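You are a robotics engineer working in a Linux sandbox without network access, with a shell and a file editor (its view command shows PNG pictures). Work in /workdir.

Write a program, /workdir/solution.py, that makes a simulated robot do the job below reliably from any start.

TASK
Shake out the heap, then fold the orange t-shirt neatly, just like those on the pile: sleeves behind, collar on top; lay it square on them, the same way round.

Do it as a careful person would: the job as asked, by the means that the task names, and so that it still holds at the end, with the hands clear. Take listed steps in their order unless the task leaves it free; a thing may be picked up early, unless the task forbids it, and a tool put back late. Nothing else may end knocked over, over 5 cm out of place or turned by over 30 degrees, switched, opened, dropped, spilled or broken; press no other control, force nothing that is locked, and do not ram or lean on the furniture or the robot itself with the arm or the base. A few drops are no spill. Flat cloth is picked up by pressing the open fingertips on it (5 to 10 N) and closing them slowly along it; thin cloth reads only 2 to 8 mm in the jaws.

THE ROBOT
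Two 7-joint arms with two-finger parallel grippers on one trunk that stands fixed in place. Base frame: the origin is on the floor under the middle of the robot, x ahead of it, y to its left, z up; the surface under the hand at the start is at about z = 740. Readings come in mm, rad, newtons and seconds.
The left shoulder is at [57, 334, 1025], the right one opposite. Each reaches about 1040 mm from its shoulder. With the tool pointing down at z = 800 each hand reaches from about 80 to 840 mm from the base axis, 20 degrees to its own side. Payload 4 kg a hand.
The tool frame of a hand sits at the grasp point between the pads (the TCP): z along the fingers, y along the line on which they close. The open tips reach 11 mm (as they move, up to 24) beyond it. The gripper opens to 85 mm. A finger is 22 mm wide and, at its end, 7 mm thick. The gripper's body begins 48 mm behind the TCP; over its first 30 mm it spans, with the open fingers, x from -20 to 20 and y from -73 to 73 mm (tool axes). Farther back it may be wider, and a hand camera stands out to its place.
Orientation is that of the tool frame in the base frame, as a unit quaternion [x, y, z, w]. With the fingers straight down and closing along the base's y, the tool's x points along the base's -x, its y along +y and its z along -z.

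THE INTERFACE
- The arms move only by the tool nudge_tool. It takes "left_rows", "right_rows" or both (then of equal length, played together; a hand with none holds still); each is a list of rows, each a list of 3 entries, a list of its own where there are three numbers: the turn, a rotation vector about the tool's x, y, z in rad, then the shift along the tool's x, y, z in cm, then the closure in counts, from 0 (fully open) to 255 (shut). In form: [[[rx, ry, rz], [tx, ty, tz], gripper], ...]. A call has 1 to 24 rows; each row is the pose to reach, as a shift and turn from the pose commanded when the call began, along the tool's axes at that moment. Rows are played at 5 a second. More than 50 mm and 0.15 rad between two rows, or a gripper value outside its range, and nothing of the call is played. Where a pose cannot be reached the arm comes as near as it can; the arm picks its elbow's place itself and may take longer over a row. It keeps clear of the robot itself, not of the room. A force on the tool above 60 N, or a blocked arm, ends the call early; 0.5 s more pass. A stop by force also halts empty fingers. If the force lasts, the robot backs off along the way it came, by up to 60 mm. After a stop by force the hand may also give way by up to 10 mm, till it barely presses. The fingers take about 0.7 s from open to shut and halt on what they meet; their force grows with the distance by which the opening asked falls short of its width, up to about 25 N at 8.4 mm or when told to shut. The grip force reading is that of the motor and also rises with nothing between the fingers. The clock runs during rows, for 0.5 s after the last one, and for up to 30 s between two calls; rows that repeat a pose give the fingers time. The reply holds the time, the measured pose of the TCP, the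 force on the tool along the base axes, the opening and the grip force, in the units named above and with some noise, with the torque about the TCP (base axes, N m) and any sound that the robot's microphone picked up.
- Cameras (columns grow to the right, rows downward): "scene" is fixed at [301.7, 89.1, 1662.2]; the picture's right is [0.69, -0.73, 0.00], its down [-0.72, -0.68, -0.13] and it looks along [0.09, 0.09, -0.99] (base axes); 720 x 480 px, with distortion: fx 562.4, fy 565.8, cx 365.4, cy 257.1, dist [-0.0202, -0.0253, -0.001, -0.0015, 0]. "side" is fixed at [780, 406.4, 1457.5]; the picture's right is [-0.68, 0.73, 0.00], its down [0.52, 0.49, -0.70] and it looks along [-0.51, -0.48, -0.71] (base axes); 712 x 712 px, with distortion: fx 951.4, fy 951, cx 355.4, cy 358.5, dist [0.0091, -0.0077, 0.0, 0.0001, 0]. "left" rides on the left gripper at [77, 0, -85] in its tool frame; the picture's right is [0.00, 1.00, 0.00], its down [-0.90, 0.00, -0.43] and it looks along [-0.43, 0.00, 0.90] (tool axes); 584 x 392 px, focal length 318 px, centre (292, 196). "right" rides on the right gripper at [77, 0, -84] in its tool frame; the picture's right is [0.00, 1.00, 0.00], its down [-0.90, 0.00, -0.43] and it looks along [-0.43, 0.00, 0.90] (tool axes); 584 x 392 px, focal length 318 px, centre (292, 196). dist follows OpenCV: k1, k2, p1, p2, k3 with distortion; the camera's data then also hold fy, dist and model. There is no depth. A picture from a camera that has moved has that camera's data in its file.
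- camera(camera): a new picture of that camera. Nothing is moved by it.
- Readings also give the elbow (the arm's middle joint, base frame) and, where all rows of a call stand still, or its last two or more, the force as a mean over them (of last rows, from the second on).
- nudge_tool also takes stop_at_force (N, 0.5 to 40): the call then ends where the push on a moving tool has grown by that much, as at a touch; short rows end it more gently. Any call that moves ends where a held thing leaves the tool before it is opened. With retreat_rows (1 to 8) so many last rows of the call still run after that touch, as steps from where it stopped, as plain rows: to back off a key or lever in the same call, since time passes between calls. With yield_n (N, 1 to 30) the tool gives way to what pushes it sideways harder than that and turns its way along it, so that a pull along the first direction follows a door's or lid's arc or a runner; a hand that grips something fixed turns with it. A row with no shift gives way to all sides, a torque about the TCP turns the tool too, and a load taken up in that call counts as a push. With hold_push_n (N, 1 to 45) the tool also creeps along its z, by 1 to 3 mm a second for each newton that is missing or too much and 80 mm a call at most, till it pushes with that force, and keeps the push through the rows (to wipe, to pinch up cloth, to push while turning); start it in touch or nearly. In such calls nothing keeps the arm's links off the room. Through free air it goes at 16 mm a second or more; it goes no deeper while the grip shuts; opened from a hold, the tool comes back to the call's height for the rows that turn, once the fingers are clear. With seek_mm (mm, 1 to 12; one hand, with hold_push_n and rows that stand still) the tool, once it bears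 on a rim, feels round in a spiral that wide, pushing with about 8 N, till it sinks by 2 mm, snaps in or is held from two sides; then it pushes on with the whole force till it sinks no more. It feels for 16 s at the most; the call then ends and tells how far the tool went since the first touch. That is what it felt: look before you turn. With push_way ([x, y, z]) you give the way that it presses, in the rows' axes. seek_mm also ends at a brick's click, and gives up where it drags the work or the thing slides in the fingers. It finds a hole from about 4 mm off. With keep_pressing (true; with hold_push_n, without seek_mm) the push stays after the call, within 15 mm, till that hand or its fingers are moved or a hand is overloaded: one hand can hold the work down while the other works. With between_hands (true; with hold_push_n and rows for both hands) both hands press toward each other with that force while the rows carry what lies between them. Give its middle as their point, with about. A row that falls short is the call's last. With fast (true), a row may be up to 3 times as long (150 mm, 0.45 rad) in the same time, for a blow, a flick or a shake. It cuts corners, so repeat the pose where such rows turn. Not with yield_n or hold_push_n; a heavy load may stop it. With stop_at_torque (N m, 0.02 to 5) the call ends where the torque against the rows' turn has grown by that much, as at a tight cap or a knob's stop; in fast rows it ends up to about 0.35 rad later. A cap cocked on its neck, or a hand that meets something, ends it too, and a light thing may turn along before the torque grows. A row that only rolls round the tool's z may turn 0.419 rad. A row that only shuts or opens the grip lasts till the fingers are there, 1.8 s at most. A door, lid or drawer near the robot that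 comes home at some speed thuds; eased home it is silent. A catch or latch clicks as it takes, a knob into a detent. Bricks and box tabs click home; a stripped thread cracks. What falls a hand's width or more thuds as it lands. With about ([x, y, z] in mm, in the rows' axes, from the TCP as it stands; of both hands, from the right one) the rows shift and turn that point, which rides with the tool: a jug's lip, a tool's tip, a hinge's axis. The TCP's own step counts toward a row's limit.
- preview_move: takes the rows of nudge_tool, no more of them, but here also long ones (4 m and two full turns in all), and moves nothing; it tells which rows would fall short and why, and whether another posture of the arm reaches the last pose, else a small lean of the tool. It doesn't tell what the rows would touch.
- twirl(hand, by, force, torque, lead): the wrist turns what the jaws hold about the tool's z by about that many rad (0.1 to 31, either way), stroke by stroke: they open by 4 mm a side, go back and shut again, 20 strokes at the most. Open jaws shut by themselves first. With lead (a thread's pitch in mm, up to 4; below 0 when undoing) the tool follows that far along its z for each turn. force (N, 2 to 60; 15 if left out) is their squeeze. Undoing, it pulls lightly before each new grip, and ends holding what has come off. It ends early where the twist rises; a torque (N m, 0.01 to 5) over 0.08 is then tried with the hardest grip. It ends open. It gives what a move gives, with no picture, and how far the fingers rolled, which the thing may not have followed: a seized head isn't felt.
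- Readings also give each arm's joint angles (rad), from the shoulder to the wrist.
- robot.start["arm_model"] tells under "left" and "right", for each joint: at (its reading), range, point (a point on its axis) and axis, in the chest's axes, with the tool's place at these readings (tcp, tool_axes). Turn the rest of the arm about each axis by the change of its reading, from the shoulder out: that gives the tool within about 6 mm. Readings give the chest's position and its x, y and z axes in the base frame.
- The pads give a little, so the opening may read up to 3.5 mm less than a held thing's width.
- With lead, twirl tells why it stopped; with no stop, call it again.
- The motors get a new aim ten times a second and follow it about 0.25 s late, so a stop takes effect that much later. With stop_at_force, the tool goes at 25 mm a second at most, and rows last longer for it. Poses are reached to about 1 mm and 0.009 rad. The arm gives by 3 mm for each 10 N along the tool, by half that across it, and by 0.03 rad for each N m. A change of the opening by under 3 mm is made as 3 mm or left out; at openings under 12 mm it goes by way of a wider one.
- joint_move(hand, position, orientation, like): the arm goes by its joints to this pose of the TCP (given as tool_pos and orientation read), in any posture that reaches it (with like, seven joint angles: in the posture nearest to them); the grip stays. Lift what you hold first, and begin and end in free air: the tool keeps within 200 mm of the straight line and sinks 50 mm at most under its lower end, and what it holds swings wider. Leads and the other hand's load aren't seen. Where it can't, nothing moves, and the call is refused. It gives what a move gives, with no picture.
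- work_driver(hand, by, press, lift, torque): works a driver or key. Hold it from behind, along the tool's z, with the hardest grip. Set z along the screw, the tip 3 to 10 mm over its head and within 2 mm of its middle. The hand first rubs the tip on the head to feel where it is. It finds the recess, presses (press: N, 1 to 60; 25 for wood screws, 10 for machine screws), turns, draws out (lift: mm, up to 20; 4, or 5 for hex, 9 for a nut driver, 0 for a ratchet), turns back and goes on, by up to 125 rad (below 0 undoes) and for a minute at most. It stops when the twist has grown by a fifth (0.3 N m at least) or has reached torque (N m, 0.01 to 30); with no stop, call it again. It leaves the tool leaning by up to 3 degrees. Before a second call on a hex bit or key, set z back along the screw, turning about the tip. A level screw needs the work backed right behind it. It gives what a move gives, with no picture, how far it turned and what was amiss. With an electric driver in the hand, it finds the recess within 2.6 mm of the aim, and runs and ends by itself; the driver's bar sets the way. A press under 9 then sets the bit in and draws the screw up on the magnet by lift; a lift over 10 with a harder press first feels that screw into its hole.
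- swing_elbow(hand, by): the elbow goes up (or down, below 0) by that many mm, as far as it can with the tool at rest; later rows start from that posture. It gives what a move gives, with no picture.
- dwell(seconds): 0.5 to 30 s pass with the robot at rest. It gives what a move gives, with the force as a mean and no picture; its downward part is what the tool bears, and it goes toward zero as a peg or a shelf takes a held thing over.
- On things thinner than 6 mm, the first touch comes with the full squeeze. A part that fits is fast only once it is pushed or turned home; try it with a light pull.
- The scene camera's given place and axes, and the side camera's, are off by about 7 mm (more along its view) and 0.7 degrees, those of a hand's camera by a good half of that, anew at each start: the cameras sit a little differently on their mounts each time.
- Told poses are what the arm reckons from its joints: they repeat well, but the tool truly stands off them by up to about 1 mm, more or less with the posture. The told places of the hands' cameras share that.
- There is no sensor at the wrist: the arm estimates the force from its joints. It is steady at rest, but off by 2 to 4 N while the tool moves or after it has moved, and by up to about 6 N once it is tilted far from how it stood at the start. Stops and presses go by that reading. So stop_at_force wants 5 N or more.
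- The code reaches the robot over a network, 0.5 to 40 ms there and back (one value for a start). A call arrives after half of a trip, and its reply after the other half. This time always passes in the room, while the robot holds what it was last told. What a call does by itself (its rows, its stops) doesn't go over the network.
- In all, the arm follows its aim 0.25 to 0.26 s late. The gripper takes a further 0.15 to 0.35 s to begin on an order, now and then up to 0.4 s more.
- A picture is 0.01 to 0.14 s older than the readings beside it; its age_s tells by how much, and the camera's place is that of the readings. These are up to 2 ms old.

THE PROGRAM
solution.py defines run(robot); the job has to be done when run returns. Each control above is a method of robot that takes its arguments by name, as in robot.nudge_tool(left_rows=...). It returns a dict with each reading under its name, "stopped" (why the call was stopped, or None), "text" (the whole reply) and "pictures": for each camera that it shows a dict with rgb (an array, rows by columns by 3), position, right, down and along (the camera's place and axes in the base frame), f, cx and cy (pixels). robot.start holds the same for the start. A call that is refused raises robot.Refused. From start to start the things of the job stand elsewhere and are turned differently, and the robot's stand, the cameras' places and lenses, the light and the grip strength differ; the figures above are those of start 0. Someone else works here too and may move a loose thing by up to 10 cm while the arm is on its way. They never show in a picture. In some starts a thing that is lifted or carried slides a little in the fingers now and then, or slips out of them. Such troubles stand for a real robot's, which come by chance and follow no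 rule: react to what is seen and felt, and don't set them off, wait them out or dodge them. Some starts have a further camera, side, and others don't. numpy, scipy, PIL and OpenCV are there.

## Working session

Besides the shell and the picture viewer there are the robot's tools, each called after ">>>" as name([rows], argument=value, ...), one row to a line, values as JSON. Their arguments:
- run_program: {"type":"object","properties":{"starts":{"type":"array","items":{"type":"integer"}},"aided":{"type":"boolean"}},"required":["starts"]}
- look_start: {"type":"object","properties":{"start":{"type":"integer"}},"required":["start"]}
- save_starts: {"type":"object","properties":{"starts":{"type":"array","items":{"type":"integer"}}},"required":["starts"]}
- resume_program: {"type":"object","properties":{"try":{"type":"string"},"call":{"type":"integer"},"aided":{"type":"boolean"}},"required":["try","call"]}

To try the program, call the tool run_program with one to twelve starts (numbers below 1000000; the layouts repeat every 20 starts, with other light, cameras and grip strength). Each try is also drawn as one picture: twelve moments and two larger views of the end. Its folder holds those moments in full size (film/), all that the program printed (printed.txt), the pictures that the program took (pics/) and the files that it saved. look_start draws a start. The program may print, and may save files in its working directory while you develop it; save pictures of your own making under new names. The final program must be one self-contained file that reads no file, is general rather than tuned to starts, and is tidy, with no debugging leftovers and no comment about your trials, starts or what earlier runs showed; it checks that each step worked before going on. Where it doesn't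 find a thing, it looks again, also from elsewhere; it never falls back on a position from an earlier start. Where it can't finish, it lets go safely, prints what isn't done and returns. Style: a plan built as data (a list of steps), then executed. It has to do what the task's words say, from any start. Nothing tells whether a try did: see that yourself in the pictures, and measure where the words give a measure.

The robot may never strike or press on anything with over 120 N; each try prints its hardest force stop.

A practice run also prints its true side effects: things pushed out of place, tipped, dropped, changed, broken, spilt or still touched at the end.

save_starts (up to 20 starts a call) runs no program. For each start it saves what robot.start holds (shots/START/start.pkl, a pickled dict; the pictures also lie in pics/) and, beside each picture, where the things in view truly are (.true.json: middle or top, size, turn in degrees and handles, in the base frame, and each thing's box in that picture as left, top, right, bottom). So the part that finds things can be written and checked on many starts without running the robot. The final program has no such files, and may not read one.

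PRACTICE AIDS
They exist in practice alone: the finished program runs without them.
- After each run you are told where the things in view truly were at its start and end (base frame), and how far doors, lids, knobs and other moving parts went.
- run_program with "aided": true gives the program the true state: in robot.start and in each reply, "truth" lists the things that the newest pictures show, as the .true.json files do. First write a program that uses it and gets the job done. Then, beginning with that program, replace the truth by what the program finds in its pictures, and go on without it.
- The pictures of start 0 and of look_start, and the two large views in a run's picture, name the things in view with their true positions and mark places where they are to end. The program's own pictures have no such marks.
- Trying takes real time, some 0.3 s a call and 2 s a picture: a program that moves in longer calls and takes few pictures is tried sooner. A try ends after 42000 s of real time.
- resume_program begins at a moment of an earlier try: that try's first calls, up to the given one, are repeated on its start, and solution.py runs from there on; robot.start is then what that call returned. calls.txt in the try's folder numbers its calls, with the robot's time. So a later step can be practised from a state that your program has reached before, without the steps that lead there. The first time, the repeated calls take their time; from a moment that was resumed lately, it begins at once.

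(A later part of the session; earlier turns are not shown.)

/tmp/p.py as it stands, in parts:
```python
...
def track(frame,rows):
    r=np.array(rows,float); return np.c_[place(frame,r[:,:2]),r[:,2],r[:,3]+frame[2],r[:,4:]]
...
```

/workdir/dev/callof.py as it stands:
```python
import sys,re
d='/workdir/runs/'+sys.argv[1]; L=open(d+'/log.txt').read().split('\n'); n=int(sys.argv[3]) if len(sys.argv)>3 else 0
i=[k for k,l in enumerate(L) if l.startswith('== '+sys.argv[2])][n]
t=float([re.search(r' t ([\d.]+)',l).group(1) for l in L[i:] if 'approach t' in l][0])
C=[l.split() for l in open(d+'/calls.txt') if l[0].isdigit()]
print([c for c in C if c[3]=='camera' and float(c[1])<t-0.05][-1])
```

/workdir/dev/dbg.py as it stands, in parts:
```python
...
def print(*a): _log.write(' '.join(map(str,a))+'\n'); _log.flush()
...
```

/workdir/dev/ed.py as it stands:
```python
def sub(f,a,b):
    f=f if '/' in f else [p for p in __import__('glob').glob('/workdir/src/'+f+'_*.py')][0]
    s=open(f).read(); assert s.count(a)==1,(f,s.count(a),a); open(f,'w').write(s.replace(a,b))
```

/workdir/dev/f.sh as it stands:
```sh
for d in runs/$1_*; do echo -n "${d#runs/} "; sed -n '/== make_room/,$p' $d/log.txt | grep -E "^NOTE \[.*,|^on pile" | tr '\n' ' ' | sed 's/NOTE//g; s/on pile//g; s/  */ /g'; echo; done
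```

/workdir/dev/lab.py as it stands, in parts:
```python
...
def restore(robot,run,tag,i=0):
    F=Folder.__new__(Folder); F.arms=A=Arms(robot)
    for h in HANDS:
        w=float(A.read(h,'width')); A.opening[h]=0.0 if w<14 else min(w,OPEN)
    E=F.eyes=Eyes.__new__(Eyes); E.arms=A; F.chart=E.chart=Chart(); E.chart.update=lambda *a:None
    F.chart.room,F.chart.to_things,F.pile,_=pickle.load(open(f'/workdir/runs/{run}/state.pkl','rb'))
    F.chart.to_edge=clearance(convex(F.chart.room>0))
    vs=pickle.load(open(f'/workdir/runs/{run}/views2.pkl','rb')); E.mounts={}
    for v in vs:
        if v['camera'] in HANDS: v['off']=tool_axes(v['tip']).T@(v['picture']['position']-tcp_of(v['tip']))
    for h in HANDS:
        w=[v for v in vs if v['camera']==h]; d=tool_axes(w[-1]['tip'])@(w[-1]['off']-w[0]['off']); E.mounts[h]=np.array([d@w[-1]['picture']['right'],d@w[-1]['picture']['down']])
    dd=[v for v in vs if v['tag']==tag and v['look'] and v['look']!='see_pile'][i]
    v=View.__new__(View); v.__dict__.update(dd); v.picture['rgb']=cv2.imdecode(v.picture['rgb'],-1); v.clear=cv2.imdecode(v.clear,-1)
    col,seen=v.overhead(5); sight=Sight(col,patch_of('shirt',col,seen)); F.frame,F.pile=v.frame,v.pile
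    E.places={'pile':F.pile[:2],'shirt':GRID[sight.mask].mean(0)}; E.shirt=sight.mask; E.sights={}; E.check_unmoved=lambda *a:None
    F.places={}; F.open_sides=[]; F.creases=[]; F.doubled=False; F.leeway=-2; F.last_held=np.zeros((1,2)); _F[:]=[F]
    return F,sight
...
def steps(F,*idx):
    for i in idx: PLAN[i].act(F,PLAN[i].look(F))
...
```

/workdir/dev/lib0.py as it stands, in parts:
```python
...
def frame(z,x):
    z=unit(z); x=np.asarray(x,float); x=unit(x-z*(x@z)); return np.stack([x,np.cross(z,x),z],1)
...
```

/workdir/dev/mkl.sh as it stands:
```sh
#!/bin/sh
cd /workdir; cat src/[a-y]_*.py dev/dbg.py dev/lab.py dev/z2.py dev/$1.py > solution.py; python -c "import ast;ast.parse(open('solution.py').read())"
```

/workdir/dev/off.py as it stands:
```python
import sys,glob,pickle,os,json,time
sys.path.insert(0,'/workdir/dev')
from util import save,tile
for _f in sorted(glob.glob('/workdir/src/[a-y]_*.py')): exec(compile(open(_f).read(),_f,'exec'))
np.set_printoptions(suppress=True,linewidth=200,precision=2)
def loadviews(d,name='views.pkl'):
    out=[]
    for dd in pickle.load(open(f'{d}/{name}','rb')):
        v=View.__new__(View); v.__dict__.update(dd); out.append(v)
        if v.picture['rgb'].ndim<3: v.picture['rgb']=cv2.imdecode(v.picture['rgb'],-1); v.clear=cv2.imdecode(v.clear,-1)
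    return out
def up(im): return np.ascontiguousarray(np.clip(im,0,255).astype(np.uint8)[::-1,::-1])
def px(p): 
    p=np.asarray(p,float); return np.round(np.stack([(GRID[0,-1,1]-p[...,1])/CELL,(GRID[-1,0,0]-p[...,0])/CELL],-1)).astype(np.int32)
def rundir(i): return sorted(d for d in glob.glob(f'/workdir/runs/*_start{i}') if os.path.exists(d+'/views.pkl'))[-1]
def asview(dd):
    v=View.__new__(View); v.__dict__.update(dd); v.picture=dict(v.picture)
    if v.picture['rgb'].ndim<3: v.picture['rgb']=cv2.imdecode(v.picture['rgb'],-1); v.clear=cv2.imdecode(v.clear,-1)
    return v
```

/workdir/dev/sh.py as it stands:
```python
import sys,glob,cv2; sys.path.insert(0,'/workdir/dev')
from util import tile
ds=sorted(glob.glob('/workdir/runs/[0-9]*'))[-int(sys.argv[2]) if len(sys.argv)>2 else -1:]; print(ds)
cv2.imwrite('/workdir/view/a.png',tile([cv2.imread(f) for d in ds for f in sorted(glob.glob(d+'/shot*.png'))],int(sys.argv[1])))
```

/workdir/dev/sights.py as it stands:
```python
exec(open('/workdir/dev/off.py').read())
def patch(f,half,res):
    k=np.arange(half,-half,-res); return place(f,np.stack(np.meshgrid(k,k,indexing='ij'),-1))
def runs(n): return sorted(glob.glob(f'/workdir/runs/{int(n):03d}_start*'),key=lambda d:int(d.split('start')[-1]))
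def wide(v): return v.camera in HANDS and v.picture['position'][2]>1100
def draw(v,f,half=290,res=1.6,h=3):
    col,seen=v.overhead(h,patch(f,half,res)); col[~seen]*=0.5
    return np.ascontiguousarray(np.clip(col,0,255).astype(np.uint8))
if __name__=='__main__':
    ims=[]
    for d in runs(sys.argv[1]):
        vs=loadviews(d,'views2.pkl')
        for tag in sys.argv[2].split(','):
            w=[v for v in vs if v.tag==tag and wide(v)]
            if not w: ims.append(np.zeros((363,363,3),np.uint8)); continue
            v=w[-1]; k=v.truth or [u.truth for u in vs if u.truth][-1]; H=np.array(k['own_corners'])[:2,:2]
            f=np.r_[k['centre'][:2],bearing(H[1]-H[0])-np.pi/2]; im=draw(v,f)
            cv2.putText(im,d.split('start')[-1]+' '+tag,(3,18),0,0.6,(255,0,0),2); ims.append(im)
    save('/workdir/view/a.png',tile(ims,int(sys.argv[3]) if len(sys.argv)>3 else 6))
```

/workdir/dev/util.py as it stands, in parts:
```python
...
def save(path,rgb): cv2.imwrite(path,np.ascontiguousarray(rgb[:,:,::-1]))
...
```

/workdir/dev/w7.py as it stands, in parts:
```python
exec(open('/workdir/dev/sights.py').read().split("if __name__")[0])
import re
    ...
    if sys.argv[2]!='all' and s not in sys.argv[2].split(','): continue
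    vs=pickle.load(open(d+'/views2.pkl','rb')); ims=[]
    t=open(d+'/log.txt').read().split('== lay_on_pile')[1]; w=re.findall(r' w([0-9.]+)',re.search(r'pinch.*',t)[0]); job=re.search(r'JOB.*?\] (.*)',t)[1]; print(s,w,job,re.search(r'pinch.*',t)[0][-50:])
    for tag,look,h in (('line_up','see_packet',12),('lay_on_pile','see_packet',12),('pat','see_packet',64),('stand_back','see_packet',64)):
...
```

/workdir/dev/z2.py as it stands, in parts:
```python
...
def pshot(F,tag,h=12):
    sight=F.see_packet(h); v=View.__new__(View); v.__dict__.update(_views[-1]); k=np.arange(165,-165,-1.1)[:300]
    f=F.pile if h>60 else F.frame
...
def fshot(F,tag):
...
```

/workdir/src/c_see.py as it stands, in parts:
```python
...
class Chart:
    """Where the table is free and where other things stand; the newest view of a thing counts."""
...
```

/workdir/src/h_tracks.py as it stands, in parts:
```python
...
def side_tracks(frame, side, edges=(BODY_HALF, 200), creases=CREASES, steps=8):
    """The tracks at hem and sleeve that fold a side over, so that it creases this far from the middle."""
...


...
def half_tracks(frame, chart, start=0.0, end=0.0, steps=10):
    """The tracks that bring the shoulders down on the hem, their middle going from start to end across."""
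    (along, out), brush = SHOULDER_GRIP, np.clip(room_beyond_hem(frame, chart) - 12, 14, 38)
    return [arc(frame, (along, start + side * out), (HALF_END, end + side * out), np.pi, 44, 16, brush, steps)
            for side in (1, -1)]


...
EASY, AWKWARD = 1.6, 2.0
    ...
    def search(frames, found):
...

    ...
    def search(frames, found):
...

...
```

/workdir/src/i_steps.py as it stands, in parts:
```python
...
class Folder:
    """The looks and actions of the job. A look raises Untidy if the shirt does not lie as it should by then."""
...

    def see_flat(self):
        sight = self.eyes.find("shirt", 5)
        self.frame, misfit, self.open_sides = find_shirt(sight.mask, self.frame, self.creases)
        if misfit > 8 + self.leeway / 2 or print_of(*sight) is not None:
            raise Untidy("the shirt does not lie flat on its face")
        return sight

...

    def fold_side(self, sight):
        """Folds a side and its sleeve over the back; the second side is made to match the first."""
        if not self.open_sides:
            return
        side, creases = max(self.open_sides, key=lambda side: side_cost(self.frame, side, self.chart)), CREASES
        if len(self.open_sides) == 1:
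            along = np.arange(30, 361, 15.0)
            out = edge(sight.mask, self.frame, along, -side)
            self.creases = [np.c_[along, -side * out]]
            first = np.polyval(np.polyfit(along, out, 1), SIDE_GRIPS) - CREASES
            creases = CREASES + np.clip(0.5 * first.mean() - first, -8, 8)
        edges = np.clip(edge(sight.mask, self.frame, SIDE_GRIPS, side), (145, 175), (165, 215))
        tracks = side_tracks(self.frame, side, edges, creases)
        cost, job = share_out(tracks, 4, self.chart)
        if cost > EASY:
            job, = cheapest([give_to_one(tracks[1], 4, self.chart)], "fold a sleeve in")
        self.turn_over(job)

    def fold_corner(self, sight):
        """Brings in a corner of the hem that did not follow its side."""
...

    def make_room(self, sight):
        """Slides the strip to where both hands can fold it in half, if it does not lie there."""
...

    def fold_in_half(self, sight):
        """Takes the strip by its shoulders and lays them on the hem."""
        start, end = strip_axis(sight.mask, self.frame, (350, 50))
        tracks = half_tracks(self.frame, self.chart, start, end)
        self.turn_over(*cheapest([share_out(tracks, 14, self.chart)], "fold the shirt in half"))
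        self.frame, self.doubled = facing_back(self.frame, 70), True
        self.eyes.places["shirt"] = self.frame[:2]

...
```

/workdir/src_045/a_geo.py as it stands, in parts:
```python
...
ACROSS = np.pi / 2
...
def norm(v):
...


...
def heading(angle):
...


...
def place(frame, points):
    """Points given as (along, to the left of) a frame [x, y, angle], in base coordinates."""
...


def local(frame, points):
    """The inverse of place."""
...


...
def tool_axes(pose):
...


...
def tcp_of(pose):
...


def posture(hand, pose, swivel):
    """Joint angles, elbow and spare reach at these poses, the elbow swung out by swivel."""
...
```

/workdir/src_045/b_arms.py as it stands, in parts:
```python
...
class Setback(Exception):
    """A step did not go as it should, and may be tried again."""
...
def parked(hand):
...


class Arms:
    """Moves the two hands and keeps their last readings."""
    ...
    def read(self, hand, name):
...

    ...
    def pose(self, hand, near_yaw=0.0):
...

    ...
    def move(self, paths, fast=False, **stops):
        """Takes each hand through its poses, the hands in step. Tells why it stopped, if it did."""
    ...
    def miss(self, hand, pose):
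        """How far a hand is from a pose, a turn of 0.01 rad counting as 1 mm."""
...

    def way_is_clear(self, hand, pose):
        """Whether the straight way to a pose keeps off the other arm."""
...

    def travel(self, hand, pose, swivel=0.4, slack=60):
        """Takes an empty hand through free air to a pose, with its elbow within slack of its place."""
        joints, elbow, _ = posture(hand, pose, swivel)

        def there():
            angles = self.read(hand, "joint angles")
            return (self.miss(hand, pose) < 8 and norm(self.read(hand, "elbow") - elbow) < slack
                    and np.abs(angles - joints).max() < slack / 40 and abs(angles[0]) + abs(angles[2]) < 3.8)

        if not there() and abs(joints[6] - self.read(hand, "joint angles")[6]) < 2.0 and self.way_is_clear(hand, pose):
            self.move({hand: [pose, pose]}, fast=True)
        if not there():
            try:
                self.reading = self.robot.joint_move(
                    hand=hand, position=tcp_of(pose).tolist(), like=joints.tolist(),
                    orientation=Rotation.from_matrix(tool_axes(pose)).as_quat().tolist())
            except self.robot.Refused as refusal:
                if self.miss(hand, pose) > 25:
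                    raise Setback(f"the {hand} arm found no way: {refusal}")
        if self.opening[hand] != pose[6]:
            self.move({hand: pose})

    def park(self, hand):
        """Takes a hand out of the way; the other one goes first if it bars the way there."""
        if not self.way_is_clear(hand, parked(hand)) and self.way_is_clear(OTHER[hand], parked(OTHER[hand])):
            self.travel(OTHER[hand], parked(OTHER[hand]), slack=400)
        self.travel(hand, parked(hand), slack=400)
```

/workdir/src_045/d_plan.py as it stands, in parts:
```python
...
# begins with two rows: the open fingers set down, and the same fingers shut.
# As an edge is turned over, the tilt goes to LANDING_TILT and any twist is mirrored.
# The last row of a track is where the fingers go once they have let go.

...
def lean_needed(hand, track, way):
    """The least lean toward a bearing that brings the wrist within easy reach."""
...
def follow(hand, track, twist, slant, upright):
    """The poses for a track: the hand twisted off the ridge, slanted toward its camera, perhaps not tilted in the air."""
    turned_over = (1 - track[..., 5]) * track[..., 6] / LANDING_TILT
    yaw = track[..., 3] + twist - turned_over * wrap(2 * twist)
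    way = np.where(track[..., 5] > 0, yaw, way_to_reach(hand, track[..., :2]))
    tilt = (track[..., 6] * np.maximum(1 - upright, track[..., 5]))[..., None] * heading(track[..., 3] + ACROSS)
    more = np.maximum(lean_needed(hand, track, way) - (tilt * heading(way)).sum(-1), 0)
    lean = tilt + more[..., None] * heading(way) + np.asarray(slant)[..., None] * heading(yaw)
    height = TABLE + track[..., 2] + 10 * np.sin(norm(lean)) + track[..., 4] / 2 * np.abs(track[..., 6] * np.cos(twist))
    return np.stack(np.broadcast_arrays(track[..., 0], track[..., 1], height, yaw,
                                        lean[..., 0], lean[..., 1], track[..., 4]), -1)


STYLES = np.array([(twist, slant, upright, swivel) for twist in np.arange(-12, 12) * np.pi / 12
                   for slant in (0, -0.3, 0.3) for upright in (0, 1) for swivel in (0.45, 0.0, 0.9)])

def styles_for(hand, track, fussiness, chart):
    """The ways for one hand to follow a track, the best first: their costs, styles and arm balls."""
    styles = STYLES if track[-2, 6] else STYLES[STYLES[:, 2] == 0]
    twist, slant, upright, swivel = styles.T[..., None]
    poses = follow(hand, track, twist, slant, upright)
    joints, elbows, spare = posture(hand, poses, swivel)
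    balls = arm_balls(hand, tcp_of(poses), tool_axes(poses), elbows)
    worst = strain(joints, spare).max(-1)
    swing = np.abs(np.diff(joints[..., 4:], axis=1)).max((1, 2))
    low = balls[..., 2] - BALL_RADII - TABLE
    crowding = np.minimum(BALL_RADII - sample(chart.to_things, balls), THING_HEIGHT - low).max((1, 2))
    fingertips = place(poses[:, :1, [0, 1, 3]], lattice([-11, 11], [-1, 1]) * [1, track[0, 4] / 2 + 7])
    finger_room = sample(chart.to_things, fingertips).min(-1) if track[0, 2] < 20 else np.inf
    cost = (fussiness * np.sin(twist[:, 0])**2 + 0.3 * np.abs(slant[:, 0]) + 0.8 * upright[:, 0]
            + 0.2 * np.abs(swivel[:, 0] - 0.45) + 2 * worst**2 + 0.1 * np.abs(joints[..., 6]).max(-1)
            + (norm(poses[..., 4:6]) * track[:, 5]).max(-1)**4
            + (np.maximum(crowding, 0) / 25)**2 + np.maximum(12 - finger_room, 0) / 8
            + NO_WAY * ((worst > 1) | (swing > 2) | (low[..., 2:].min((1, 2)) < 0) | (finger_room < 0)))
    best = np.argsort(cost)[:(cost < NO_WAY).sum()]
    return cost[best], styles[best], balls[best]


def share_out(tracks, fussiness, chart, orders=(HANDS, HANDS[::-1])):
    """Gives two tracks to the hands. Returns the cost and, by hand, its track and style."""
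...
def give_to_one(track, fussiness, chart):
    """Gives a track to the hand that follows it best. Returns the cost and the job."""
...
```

View /workdir/view/a.png

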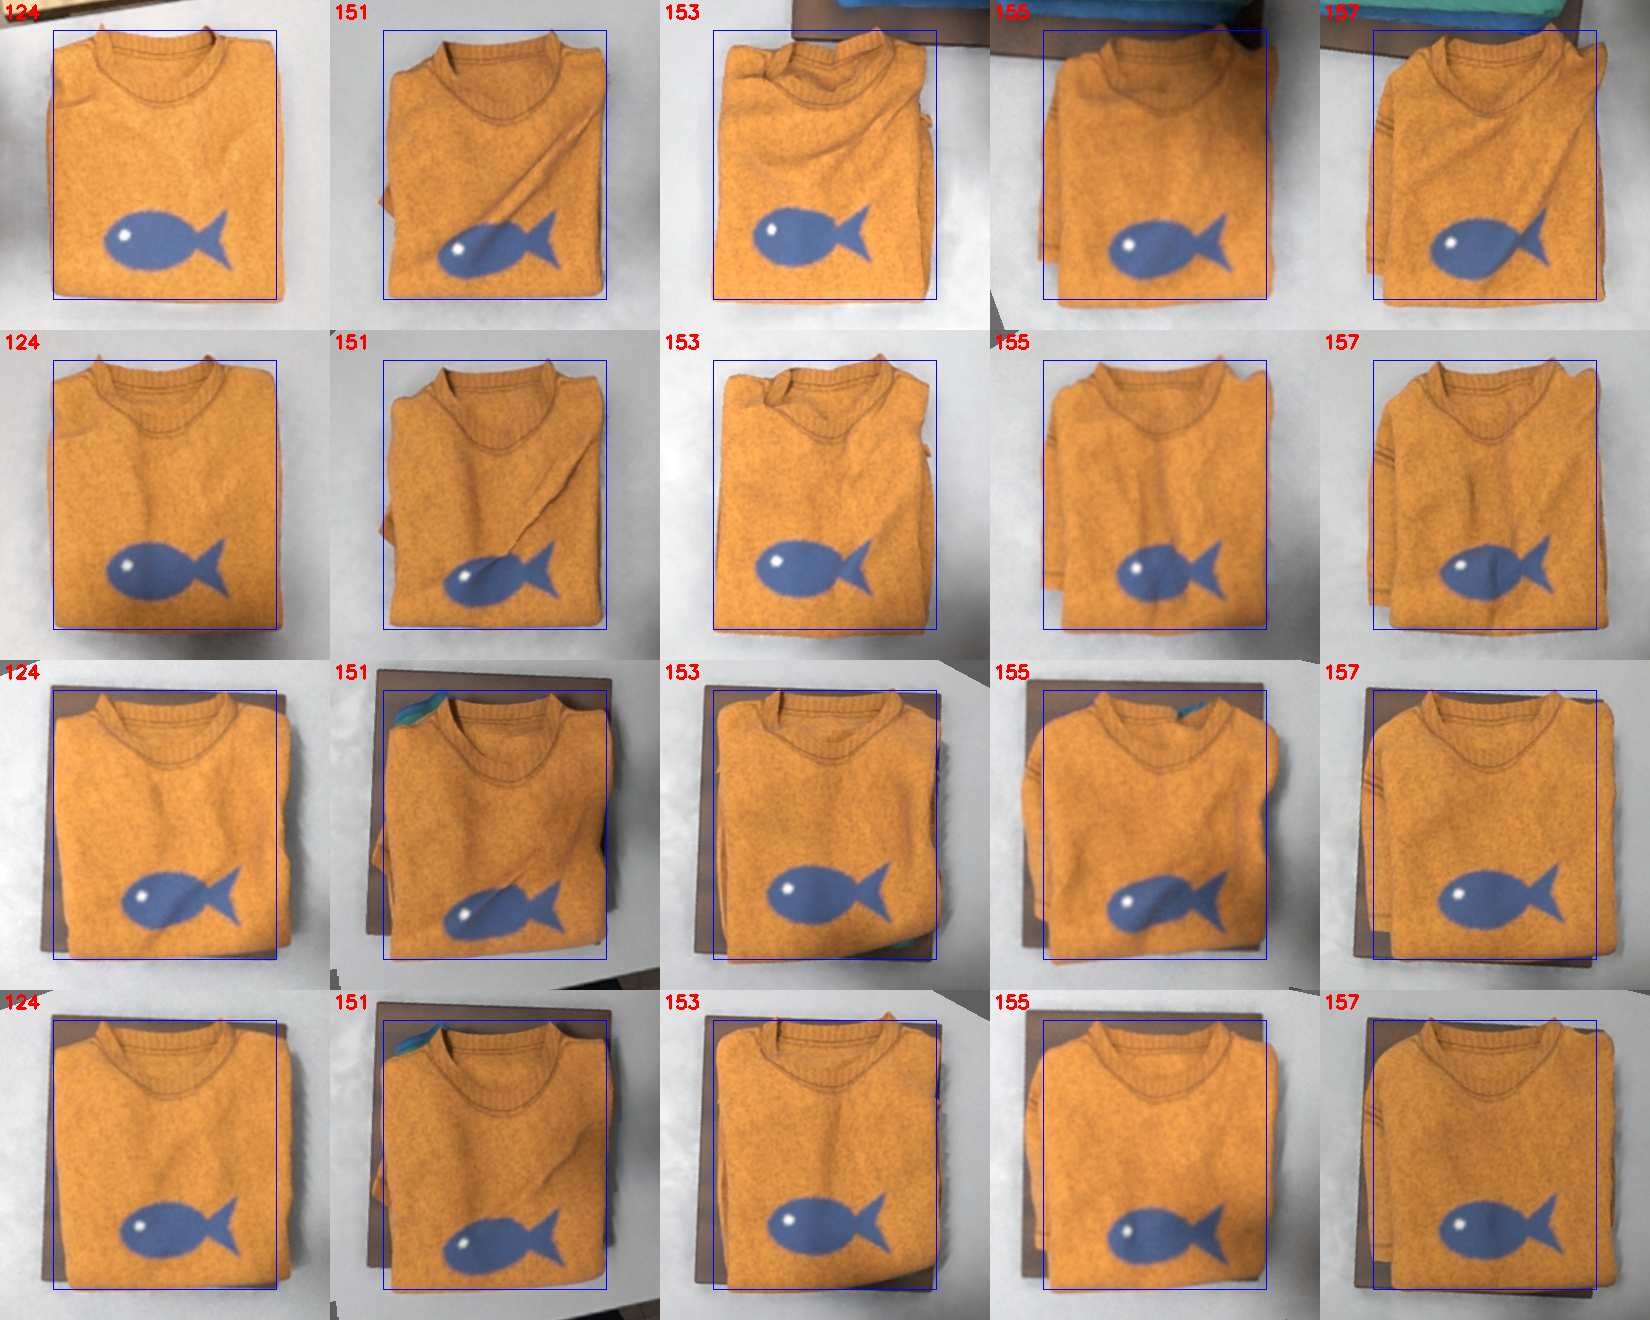

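```bash
cd /workdir && cat > dev/w10.py <<'E'
exec(open('/workdir/dev/sights.py').read().split("if __name__")[0])
import re
cols=[]; N=int(os.environ.get('N',300))
for r in sys.argv[1].split(','):
    n,s=r.split('/'); d=f'/workdir/runs/{int(n):03d}_start{s}'
    vs=pickle.load(open(d+'/views2.pkl','rb')); ims=[]
    t=open(d+'/log.txt').read().split('== line_up')[0]
    print(s,*[re.sub(' +',' ',re.search(r'JOB(.*)',p)[1])+' w'+','.join(re.findall(r' w([0-9.]+)',re.search(r'pinch.*',p)[0])) for p in t.split('== ') if p.startswith(('fold_side','fold_in')) and 'pinch' in p],sep='\n   ')
    for tag,i in (('fold_side',0),('fold_side',1),('make_room',0),('fold_in_half',0)):
        w=[v for v in vs if v['tag']==tag and v['look']=='see_flat']
        v=asview(w[i]); half=215 if tag=='fold_side' else 125; f=np.r_[place(v.frame,(470-half,0)),v.frame[2]]
        im=np.ascontiguousarray(draw(v,f,half,2*half/N,5)[:N,:N]); k=N/2/half
        if tag=='fold_in_half':
            for a in (380,431):
                for y in (-66,66): q=N/2-local(f,place(v.frame,[(a-3.5,y-11),(a+3.5,y+11)]))[:,::-1]*k; cv2.rectangle(im,*map(tuple,q.astype(int).tolist()),(0,0,255),1)
        cv2.putText(im,s,(3,18),0,0.6,(255,0,0),2); ims.append(im)
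    cols.append(np.vstack(ims))
save('/workdir/view/a.png',np.hstack(cols))
E
python dev/w10.py 50/155,50/157,45/126,45/135,50/146,50/147
```

```text
155
    r [ 739. -736.] [-0.26 0.3 0. 0.45] lean 0.71>0.40 w85.2,4.7
    r [ 583. -388.] [-3.14 0. 0. 0.45] lean 0.07>0.30 w85.2,3.1
    l [ 604. -284.] [-3.14 0. 1. 0.45] lean 0.44>0.61 r [ 673. -397.] [-3.14 -0.3 0. 0.45] lean 0.31>0.46 w4.0,4.0
157
    r [ 782. -602.] [-0.26 0.3 0. 0.45] lean 0.65>0.40 w84.8,5.6
    r [ 534. -300.] [-3.14 0. 0. 0.45] lean 0.07>0.33 w84.8,4.5
    l [ 621. -271.] [-3.14 0. 1. 0.45] lean 0.45>0.79 r [ 710. -369.] [-3.14 0. 0. 0.45] lean 0.07>0.35 w4.5,4.8
126
    r [ 814. -536.] [-0.26 0.3 0. 0.45] lean 0.72>0.40 w84.8,3.6
    l [ 524. -271.] [0.52 0. 0. 0.45] lean 0.56>0.94 r [ 364. -530.] [-3.14 -0.3 0. 0.45] lean 0.31>0.46 w2.8,3.2
    l [ 599. -202.] [-3.14 0.3 1. 0.45] lean 0.55>0.94 r [ 698. -289.] [-3.14 0. 0. 0.45] lean 0.07>0.35 w4.0,4.0
135
    r [ 739. -738.] [-0.26 0. 0. 0.45] lean 0.42>0.35 w84.9,2.4
    r [ 575. -385.] [-3.14 0. 0. 0.45] lean 0.07>0.32 w84.9,3.6
    l [ 606. -279.] [-3.14 0.3 1. 0.45] lean 0.73>0.91 r [ 678. -390.] [-3.14 0. 0. 0.45] lean 0.07>0.35 w3.9,4.5
146
    r [ 818. -533.] [-0.26 0. 0. 0.45] lean 0.45>0.35 w85.1,2.3
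    r [ 534. -280.] [-3.14 0. 0. 0.45] lean 0.07>0.33 w85.1,4.3
    l [ 620. -203.] [-3.14 0.3 1. 0.45] lean 0.59>0.79 r [ 706. -303.] [-3.14 0. 0. 0.45] lean 0.07>0.35 w4.0,5.3
147
    r [ 822. -486.] [-0.26 0.3 0. 0.45] lean 0.68>0.40 w85.1,3.0
    l [ 524. -229.] [0.52 0. 0. 0.45] lean 0.35>0.79 r [ 374. -493.] [-3.14 -0.3 0. 0.45] lean 0.31>0.46 w5.3,3.4
    l [ 682. -256.] [-3.14 0. 0. 0.45] lean 0.56>1.15 r [ 782. -343.] [-3.14 0. 0. 0.45] lean 0.14>0.35 w44.5,4.9
    l [ 681. -260.] [-3.14 0. 0. 0.45] lean 0.57>1.16 r [ 781. -346.] [-3.14 0. 0. 0.45] lean 0.13>0.35 w1.1,3.0
```

View /workdir/view/a.png

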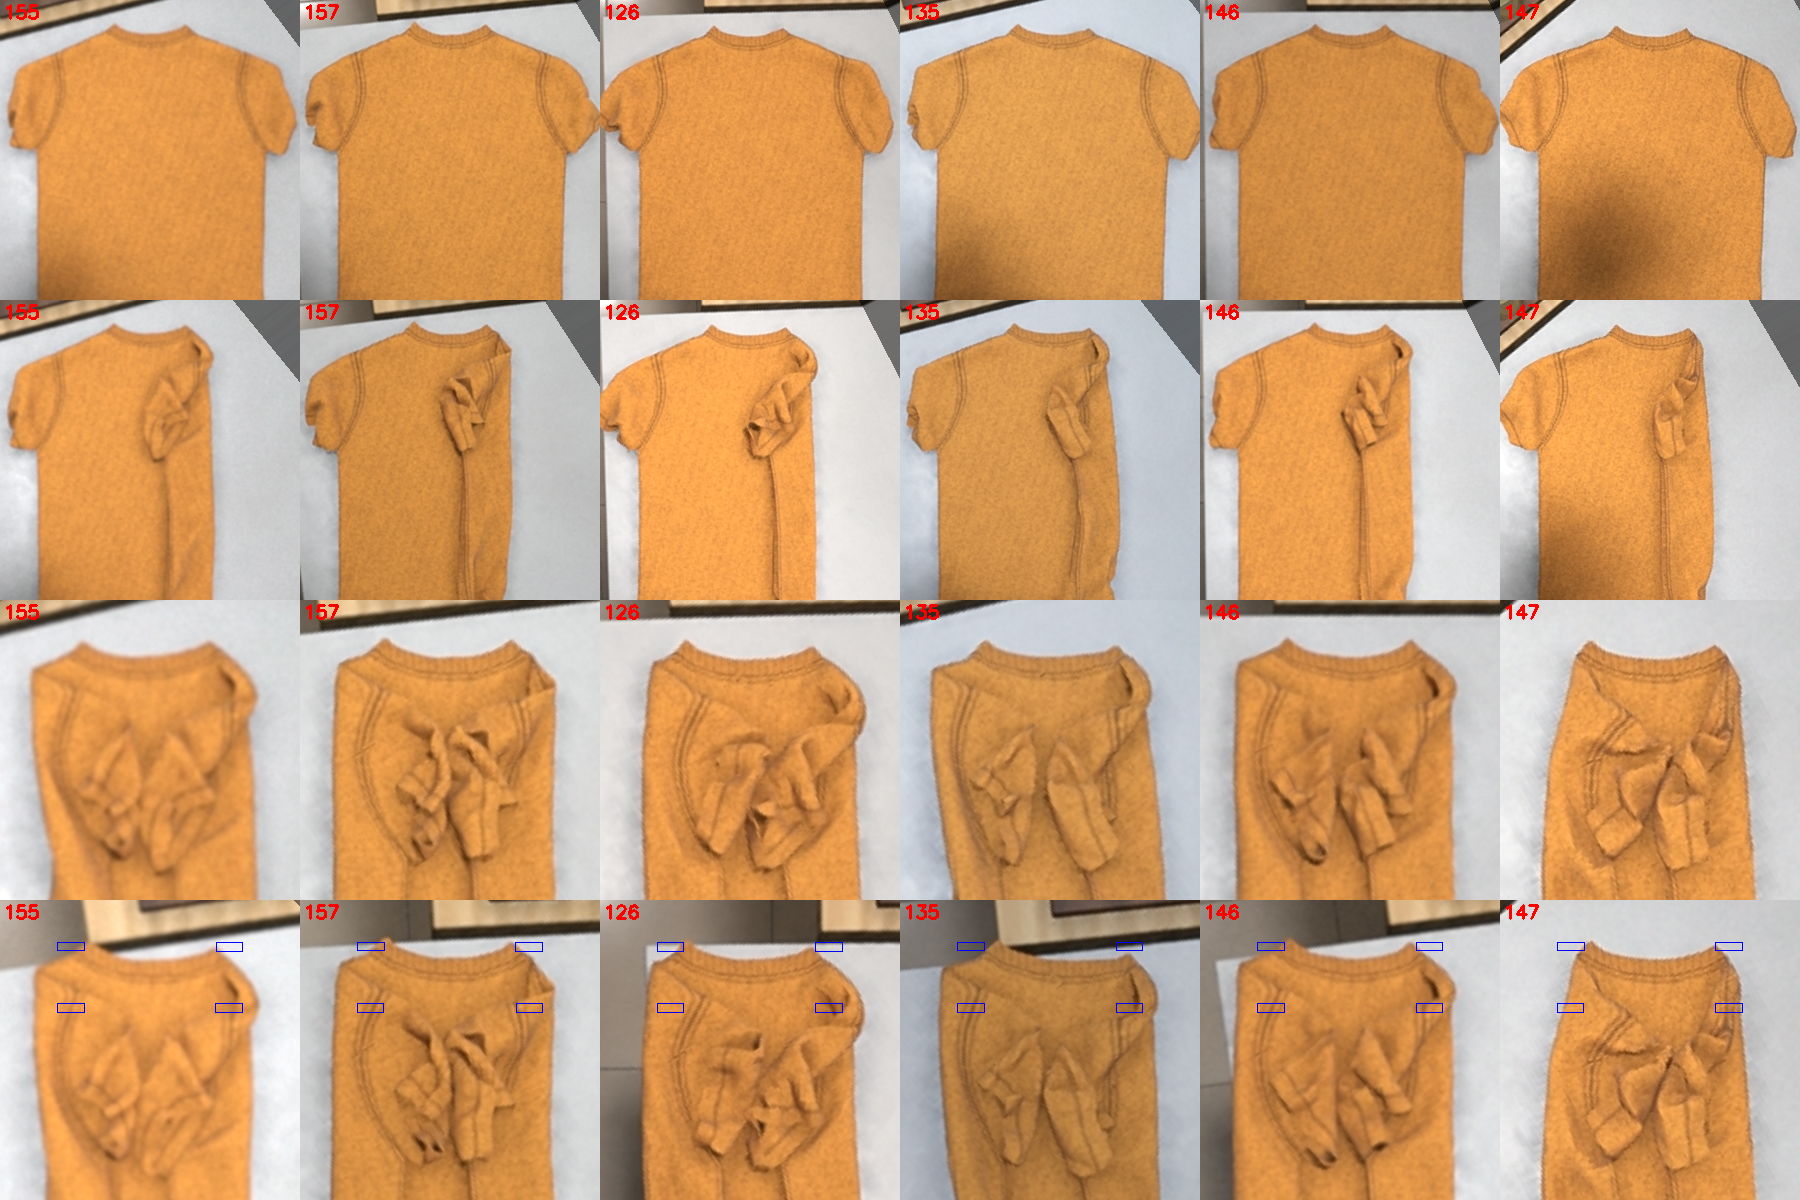

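```bash
cd /workdir && python - <<'E'
exec(open('/workdir/dev/ed.py').read())
sub('d','''    tilt = (track[..., 6] * np.maximum(1 - upright, track[..., 5]))[..., None] * heading(track[..., 3] + ACROSS)
    more = np.maximum(lean_needed(hand, track, way) - (tilt * heading(way)).sum(-1), 0)
    lean = tilt + more[..., None] * heading(way) + np.asarray(slant)[..., None] * heading(yaw)
''','''    tilt = (track[..., 6] * np.maximum(1 - upright, track[..., 5]))[..., None] * heading(track[..., 3] + ACROSS)
    lean = tilt + np.asarray(slant)[..., None] * heading(yaw)
    lean += np.maximum(lean_needed(hand, track, way) - (lean * heading(way)).sum(-1), 0)[..., None] * heading(way)
''')
sub('d','for slant in (0, -0.3, 0.3)','for slant in (0, -0.3, 0.3, 0.5)')
sub('d','''    low = balls''','''    pitch = (poses[..., 4:6] * heading(poses[..., 3])).sum(-1)
    skew = (pitch[:, -2] - pitch[:, 1]) * bool(track[-2, 6])
    low = balls''')
sub('d','''            + (norm(poses[..., 4:6]) * track[:, 5]).max(-1)**4
''','''            + (norm(poses[..., 4:6]) * track[:, 5]).max(-1)**4 + 6 * skew**2
''')
sub('d','''any twist is mirrored.
''','''any twist is mirrored;
# the lean along the ridge had best stay as it is, or one end of the edge goes slack.
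''')
E
cat > dev/w11.py <<'E'
exec(open('/workdir/dev/sights.py').read().split("if __name__")[0])
import re
def desc(c,job):
    if not job: return 'none'
    o=f'{c:.1f}'
    for h,(t,s) in job.items():
        P=follow(h,t,*s[:3]); p=(P[:,4:6]*heading(P[:,3])).sum(-1); o+=f" {h[0]} {s[0]:.2f} s{s[1]} u{s[2]:.0f} p{p[1]:.2f}>{p[-2]:.2f}"
    return o
for n in sys.argv[1].split(','):
  for d in runs(n):
    s=d.split('start')[-1]
    vs=pickle.load(open(d+'/views2.pkl','rb')); st=pickle.load(open(d+'/state.pkl','rb')); ch=Chart(); ch.room,ch.to_things,_,ch.to_edge=st
    w=[v for v in vs if v['tag']=='fold_side' and v['look']=='see_flat']; u=[v for v in vs if v['tag']=='fold_in_half' and v['look']=='see_flat']
    if not u: continue
    o=[]
    for side in (1,-1):
        T=side_tracks(w[0]['frame'],side); c,job=share_out(T,4,ch)
        if c>EASY: c,job=give_to_one(T[1],4,ch)
        o.append(desc(c,job))
    print(s,' | '.join(o),'|| H',desc(*share_out(half_tracks(u[0]['frame'],ch),14,ch)))
E
python dev/w11.py 50; python dev/callof.py 050_start155 fold_side; python dev/callof.py 050_start143 shake_out
```

```text
124 0.3 l -3.14 s0.0 u0 p-0.00>0.00 r 0.00 s0.3 u0 p0.30>0.30 | 0.7 l 0.00 s0.5 u0 p0.50>0.50 r -3.14 s0.0 u0 p0.00>-0.00 || H 1.5 l 0.00 s0.0 u0 p0.00>-0.00 r -3.14 s-0.3 u0 p-0.30>-0.51
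146 0.2 r -3.14 s0.0 u0 p-0.00>0.03 | 1.2 r -0.26 s0.5 u0 p0.48>0.41 || H 3.0 l -3.14 s-0.3 u0 p0.30>0.53 r -3.14 s-0.3 u0 p-0.20>-0.30
147 0.2 r -3.14 s0.0 u0 p-0.00>0.04 | 1.2 r -0.26 s0.5 u0 p0.48>0.41 || H 4.2 l -3.14 s-0.3 u0 p0.57>1.05 r -3.14 s0.0 u0 p0.13>0.00
149 0.5 r -2.88 s0.3 u0 p0.28>0.21 | 0.5 r 0.00 s0.5 u0 p0.50>0.50 || H 1.2 l -3.14 s-0.3 u0 p0.52>0.81 r -3.14 s0.0 u0 p-0.00>0.00
150 0.7 l 0.00 s0.0 u0 p0.00>0.02 r -3.14 s-0.3 u0 p-0.30>-0.30 | 0.7 r -0.26 s0.5 u0 p0.48>0.41 || H 1.6 l -3.14 s-0.3 u0 p-0.30>-0.49 r 0.00 s0.0 u0 p0.00>-0.21
151 0.4 l 0.00 s0.0 u0 p0.00>0.00 r 0.00 s0.0 u0 p0.00>0.03 | 1.6 l -3.14 s0.0 u0 p-0.00>0.00 r -2.88 s0.3 u0 p0.36>0.21 || H 1.5 l -3.14 s-0.3 u0 p-0.30>-0.16 r -3.14 s0.3 u0 p0.30>0.30
153 0.8 l 0.00 s0.0 u0 p0.00>-0.00 r 2.88 s-0.3 u0 p-0.28>-0.21 | 0.6 l -3.14 s0.5 u0 p0.50>0.50 r 0.00 s0.0 u0 p0.00>-0.00 || H 1.9 l 0.00 s-0.3 u1 p-0.30>-0.38 r -3.14 s0.0 u0 p-0.00>0.00
154 1.0 r -2.88 s0.5 u0 p0.48>0.41 | 0.2 r 0.00 s0.3 u0 p0.30>0.30 || H 2.7 l -3.14 s-0.3 u1 p0.62>0.74 r -3.14 s0.0 u0 p-0.00>0.00
155 0.2 r -3.14 s0.0 u0 p-0.00>0.08 | 1.1 r -0.26 s0.5 u0 p0.48>0.41 || H 4.5 l -3.14 s-0.3 u0 p0.46>0.55 r -3.14 s0.0 u0 p-0.00>0.00
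157 0.2 r -3.14 s0.0 u0 p0.00>0.01 | 0.7 r -0.26 s0.5 u0 p0.48>0.41 || H 3.4 l -3.14 s-0.3 u0 p0.47>0.77 r -3.14 s0.0 u0 p-0.00>0.00
158 0.5 l -2.88 s0.3 u0 p0.28>0.21 | 0.1 l 0.00 s0.0 u0 p-0.00>0.00 || H 1.3 l 0.00 s-0.3 u0 p-0.30>-0.30 r 0.00 s-0.3 u0 p0.11>0.25
['51', '132.1', 's', 'camera']
['27', '68.3', 's', 'camera']
```

```bash
cd /workdir && sed -i "s/F.chart.room,F.chart.to_things,F.pile,_=pickle/F.chart.room,F.chart.to_things,F.pile,F.chart.to_edge=pickle/; /F.chart.to_edge=clearance/d" dev/lab.py && cat > dev/z1.py <<'E'
def _run(robot):
    F,sight=restore(robot,'050_start155','fold_side'); A=F.arms
    s=fshot(F,'0'); F.fold_side(s); s=fshot(F,'1'); F.fold_corner(s); s=fshot(F,'1c'); F.fold_side(s); s=fshot(F,'2'); F.fold_corner(s); s=fshot(F,'2c')
    F.make_room(s); s=fshot(F,'room'); F.fold_in_half(s); pshot(F,'half')
E
sh dev/mkl.sh z1
```

```text
(no output)
```

>>> resume_program(try="050_start155", call=51, aided=true)

```text
start 155: the program ran to its end; ended at 246 s after 52 calls; force stops 0; side effects: none; picture: runs/051_start155/film.png
truly, at the start (base frame, mm): small orange t-shirt middle [530.0, -412.0, 772.0], its own corners (two of the hem, then the upper outer ends) [[572.0, -479.0, 741.0], [530.0, -420.0, 741.0], [592.0, -321.0, 741.0], [489.0, -497.0, 741.0]], the middle of its top edge [509.0, -327.0, 745.0], 21% lying open; folded teal t-shirt middle [210.0, -686.0, 783.0], turned -146.0 degrees; folded blue t-shirt middle [215.0, -695.0, 762.0], turned -149.0 degrees; squeezer cone middle [748.0, -315.0, 773.0], turned -142.0 degrees; pip ring middle [802.0, -383.0, 759.0], turned -142.0 degrees; linen board middle [217.0, -688.0, 746.0], turned -147.0 degrees; squeezer cover middle [863.0, -466.0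, 785.0], turned -142.0 degrees
truly, at the end (base frame, mm): small orange t-shirt middle [361.0, -529.0, 755.0], its own corners (two of the hem, then the upper outer ends) [[318.0, -589.0, 749.0], [291.0, -555.0, 749.0], [296.0, -512.0, 749.0], [368.0, -570.0, 749.0]], the middle of its top edge [269.0, -602.0, 763.0], 27% lying open; folded teal t-shirt middle [202.0, -689.0, 783.0], turned -148.0 degrees; folded blue t-shirt middle [213.0, -696.0, 762.0], turned -149.0 degrees; linen board middle [217.0, -688.0, 746.0], turned -147.0 degrees
```

```bash
cd /workdir && d=$(ls -d runs/[0-9]* | tail -1); grep -E "JOB|cost|NOTE|!move" $d/log.txt | cut -c1-170; python dev/sh.py 4
cat > dev/z1.py <<'E'
_travel=Arms.travel
def _tr(self,hand,pose,swivel=0.4,slack=60):
    print('TRAVEL',hand,pose[:4].round(1),'from',self.read(hand,'joint angles'),'want',posture(hand,pose,swivel)[0])
    try: _travel(self,hand,pose,swivel,slack)
    finally: print('     got',self.read(hand,'joint angles'),self.reading['time_s'])
Arms.travel=_tr
def _run(robot):
    F=Folder(robot); _F[:]=[F]
    global pinch
    def pinch(*a): raise Setback('stop')
    try: steps(F,0,1)
    except Setback as e: print(e)
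E
sh dev/mkl.sh z1
```

```text
cost 1.1 fold a sleeve in
JOB r [ 740. -738.] [-0.26  0.5   0.    0.45] lean 0.49>0.53
cost 0.2 fold a corner in
JOB r [ 462. -806.] [ 0.   -0.3   0.    0.45] lean 0.31>0.46
cost 0.2 fold a sleeve in
JOB r [ 583. -388.] [-3.14  0.    0.    0.45] lean 0.07>0.29
cost 0.2 fold a corner in
JOB r [ 356. -537.] [-3.14 -0.3   0.    0.45] lean 0.31>0.46
cost 11.3 slide the shirt [ 291.68 -562.92    0.59]
JOB r [ 561. -607.] [-3.14  0.    0.    0.45] lean 0.00>0.00
cost 3.5 fold the shirt in half
JOB l [ 595. -287.] [-3.14 -0.3   0.    0.45] lean 0.42>0.65 r [ 669. -396.] [-3.14 -0.3   0.    0.45] lean 0.31>0.46
NOTE half [-7, -24, -10, -7, -40, -23]
['/workdir/runs/051_start155']
```

>>> run_program(starts=[143], aided=true)

```text
start 143: the program ran to its end; ended at 101 s after 35 calls; force stops 0; side effects: none; picture: runs/052_start143/film.png
truly, at the start (base frame, mm): small orange t-shirt middle [605.0, 123.0, 772.0], its own corners (two of the hem, then the upper outer ends) [[677.0, 157.0, 741.0], [613.0, 122.0, 741.0], [522.0, 195.0, 741.0], [685.0, 73.0, 741.0]], the middle of its top edge [519.0, 112.0, 745.0], 20% lying open; squeezer cone middle [568.0, 357.0, 773.0], turned -91.0 degrees; folded teal t-shirt middle [549.0, -294.0, 783.0], turned -68.0 degrees; squeezer beaker middle [616.0, 460.0, 787.0], turned -91.0 degrees; folded blue t-shirt middle [557.0, -287.0, 762.0], turned -71.0 degrees; pip ring middle [655.0, 355.0, 759.0], turned -91.0 degrees; linen board middle [552.0, -288.0, 746.0], turned -70.0 degrees; squeezer board middle [674.0, 411.0, 746.0], turned -91.0 degrees; squeezer cover middle [758.0, 349.0, 785.0], turned -91.0 degrees; squeezer strainer middle [741.0, 462.0, 765.0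], turned -91.0 degrees
truly, at the end (base frame, mm): small orange t-shirt middle [605.0, 123.0, 772.0], its own corners (two of the hem, then the upper outer ends) [[677.0, 157.0, 741.0], [613.0, 122.0, 741.0], [522.0, 195.0, 741.0], [685.0, 73.0, 741.0]], the middle of its top edge [519.0, 112.0, 745.0], 20% lying open; folded teal t-shirt middle [549.0, -294.0, 783.0], turned -68.0 degrees; folded blue t-shirt middle [557.0, -287.0, 762.0], turned -71.0 degrees; linen board middle [552.0, -288.0, 746.0], turned -70.0 degrees; squeezer cone middle [568.0, 357.0, 773.0], turned -91.0 degrees; squeezer beaker middle [616.0, 460.0, 787.0], turned -91.0 degrees; squeezer cover middle [758.0, 349.0, 785.0], turned -91.0 degrees; pip ring middle [655.0, 355.0, 759.0], turned -91.0 degrees
```

View /workdir/view/a.png

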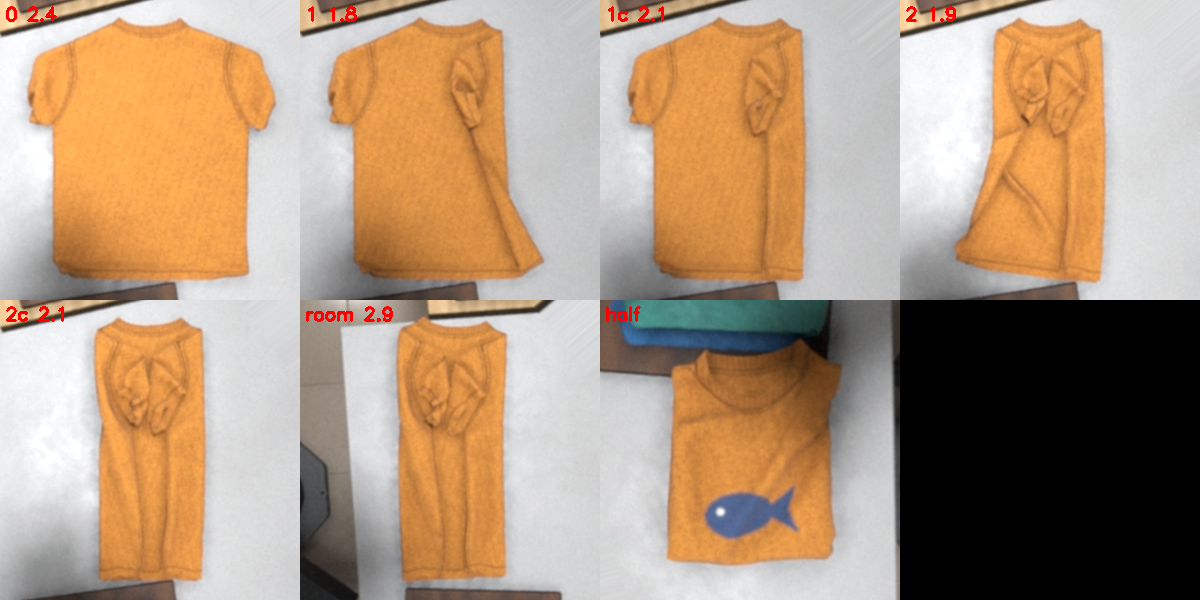

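```bash
cd /workdir && grep -A2 "TRAVEL right" runs/052_start143/log.txt | grep -v "TRAVEL left\|^--" | tail -22 | sed 's/  */ /g' | cut -c1-190
```

```text
 got [ 0.72 -0.3 0.85 1.92 0.2 1.13 0.08] 31.4
TRAVEL right [ 647.8 -145.7 1237.6 0.3] from [ 0.72 -0.3 0.85 1.92 0.2 1.13 0.08] want [-0.22 0.35 -0.86 1.09 0.43 1.18 -0.25]
 got [ 0.79 0.32 0.78 1.1 -0.36 1.17 0.22] 37.6
TRAVEL right [ 433.1 -249.1 1240.9 0.2] from [ 0.79 0.32 0.78 1.1 -0.36 1.17 0.22] want [ 1.36 -0.24 0.8 1.42 0.31 1.46 -0.3 ]
 got [ 1.07 -0.21 0.63 1.45 0.21 1.42 -0.19] 39.6
TRAVEL right [ 452. -269. 1184.5 -1. ] from [ 1.07 -0.21 0.63 1.45 0.21 1.42 -0.19] want [-0.78 0.23 -1.54 1.41 0.61 1.66 -1.73]
 got [ 0.91 0.04 0.51 1.42 0.32 1.52 -1.44] 42.1
TRAVEL right [ 456.2 -350. 1184.5 1.2] from [ 0.91 0.04 0.51 1.42 0.32 1.52 -1.44] want [-1.53 0.23 -1.54 1.41 -0.05 1.46 1.18]
 got [-1.43 0.26 -1.44 1.38 -0.02 1.46 1.18] 50.4
TRAVEL right [ 444. -310. 1070.9 0.1] from [-1.43 0.26 -1.44 1.38 -0.02 1.46 1.18] want [ 1.31 -0.29 0.95 1.97 0.44 0.94 -0.46]
 got [ 1.21 -0.29 0.88 1.99 0.42 0.93 -0.43] 62.7
== shake_out
TRAVEL right [ 380. -430. 1080. 0.] from [ 1.21 -0.29 0.88 1.99 0.42 0.93 -0.43] want [ 0.78 -0.29 0.88 1.9 0.21 1.13 0.06]
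 got [ 1.12 -0.49 0.97 1.92 0.47 1.23 -0.24] 64.6
TRAVEL right [692.4 28.4 902.6 1.2] from [ 1.12 -0.49 0.97 1.92 0.47 1.23 -0.24] want [ 0.28 1.01 -0.51 0.71 0.28 1.27 0.63]
 !move None {'right': 74} fast [ 3.06 -1.15 1.71 1.03 1.1 1.43 0.14]
 got [ 3.06 -1.15 1.71 1.03 1.1 1.43 0.14] 93.7
TRAVEL right [ 380. -430. 1080. 0.] from [ 3.06 -1.15 1.71 1.03 1.1 1.43 0.14] want [ 0.78 -0.29 0.88 1.9 0.21 1.13 0.06]
 got [ 1.46 -0.77 0.9 1.93 0.75 1.47 -0.62] 96.2
TRAVEL right [692.4 28.4 902.6 1.2] from [ 1.46 -0.76 0.9 1.93 0.75 1.48 -0.62] want [ 0.28 1.01 -0.51 0.71 0.28 1.27 0.63]
 !move None {'right': 72} fast [ 3.06 -1.19 1.63 1.03 1.18 1.47 0.11]
 got [ 3.06 -1.19 1.63 1.03 1.18 1.47 0.11] 101.1
```

```bash
cd /workdir && python - <<'E'
exec(open('/workdir/dev/ed.py').read())
s=open('src/b_arms.py').read(); a=s.index('    def travel('); b=s.index('    def park(')
s=s[:a]+'''    def go_straight(self, hand, pose, swivel):
        roll = posture(hand, pose, swivel)[0][6] - self.read(hand, "joint angles")[6]
        if abs(roll) < 2.0 and self.way_is_clear(hand, pose):
            self.move({hand: [pose, pose]}, fast=True)

    def go_by_joints(self, hand, pose, swivel):
        with suppress(self.robot.Refused):
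            self.reading = self.robot.joint_move(
                hand=hand, position=tcp_of(pose).tolist(), like=posture(hand, pose, swivel)[0].tolist(),
                orientation=Rotation.from_matrix(tool_axes(pose)).as_quat().tolist())

    def travel(self, hand, pose, swivel=0.4, slack=60):
        """Takes an empty hand through free air to a pose, if it can with its elbow within slack of its place."""
        joints, elbow, _ = posture(hand, pose, swivel)

        def usable():
            return self.miss(hand, pose) < 25 and np.abs(self.read(hand, "joint angles")[[0, 2]]).sum() < 3.8

        def there():
            return (usable() and self.miss(hand, pose) < 8 and norm(self.read(hand, "elbow") - elbow) < slack
                    and np.abs(self.read(hand, "joint angles") - joints).max() < slack / 40)

        for enough, go, goal in ((there, self.go_straight, pose), (there, self.go_by_joints, pose),
                                 (usable, self.go_straight, parked(hand)), (usable, self.go_by_joints, parked(hand)),
                                 (usable, self.go_by_joints, pose), (usable, self.go_straight, pose)):
            if enough():
                break
            go(hand, goal, swivel)
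        if self.miss(hand, pose) > 25:
            raise Setback(f"the {hand} arm found no way")
        if self.opening[hand] != pose[6]:
            self.move({hand: pose})

'''+s[b:]
open('src/b_arms.py','w').write(s)
sub('h','- 12, 14, 38)','- 16, 12, 38)')
E
sh dev/mkl.sh z1
```

```text
(no output)
```

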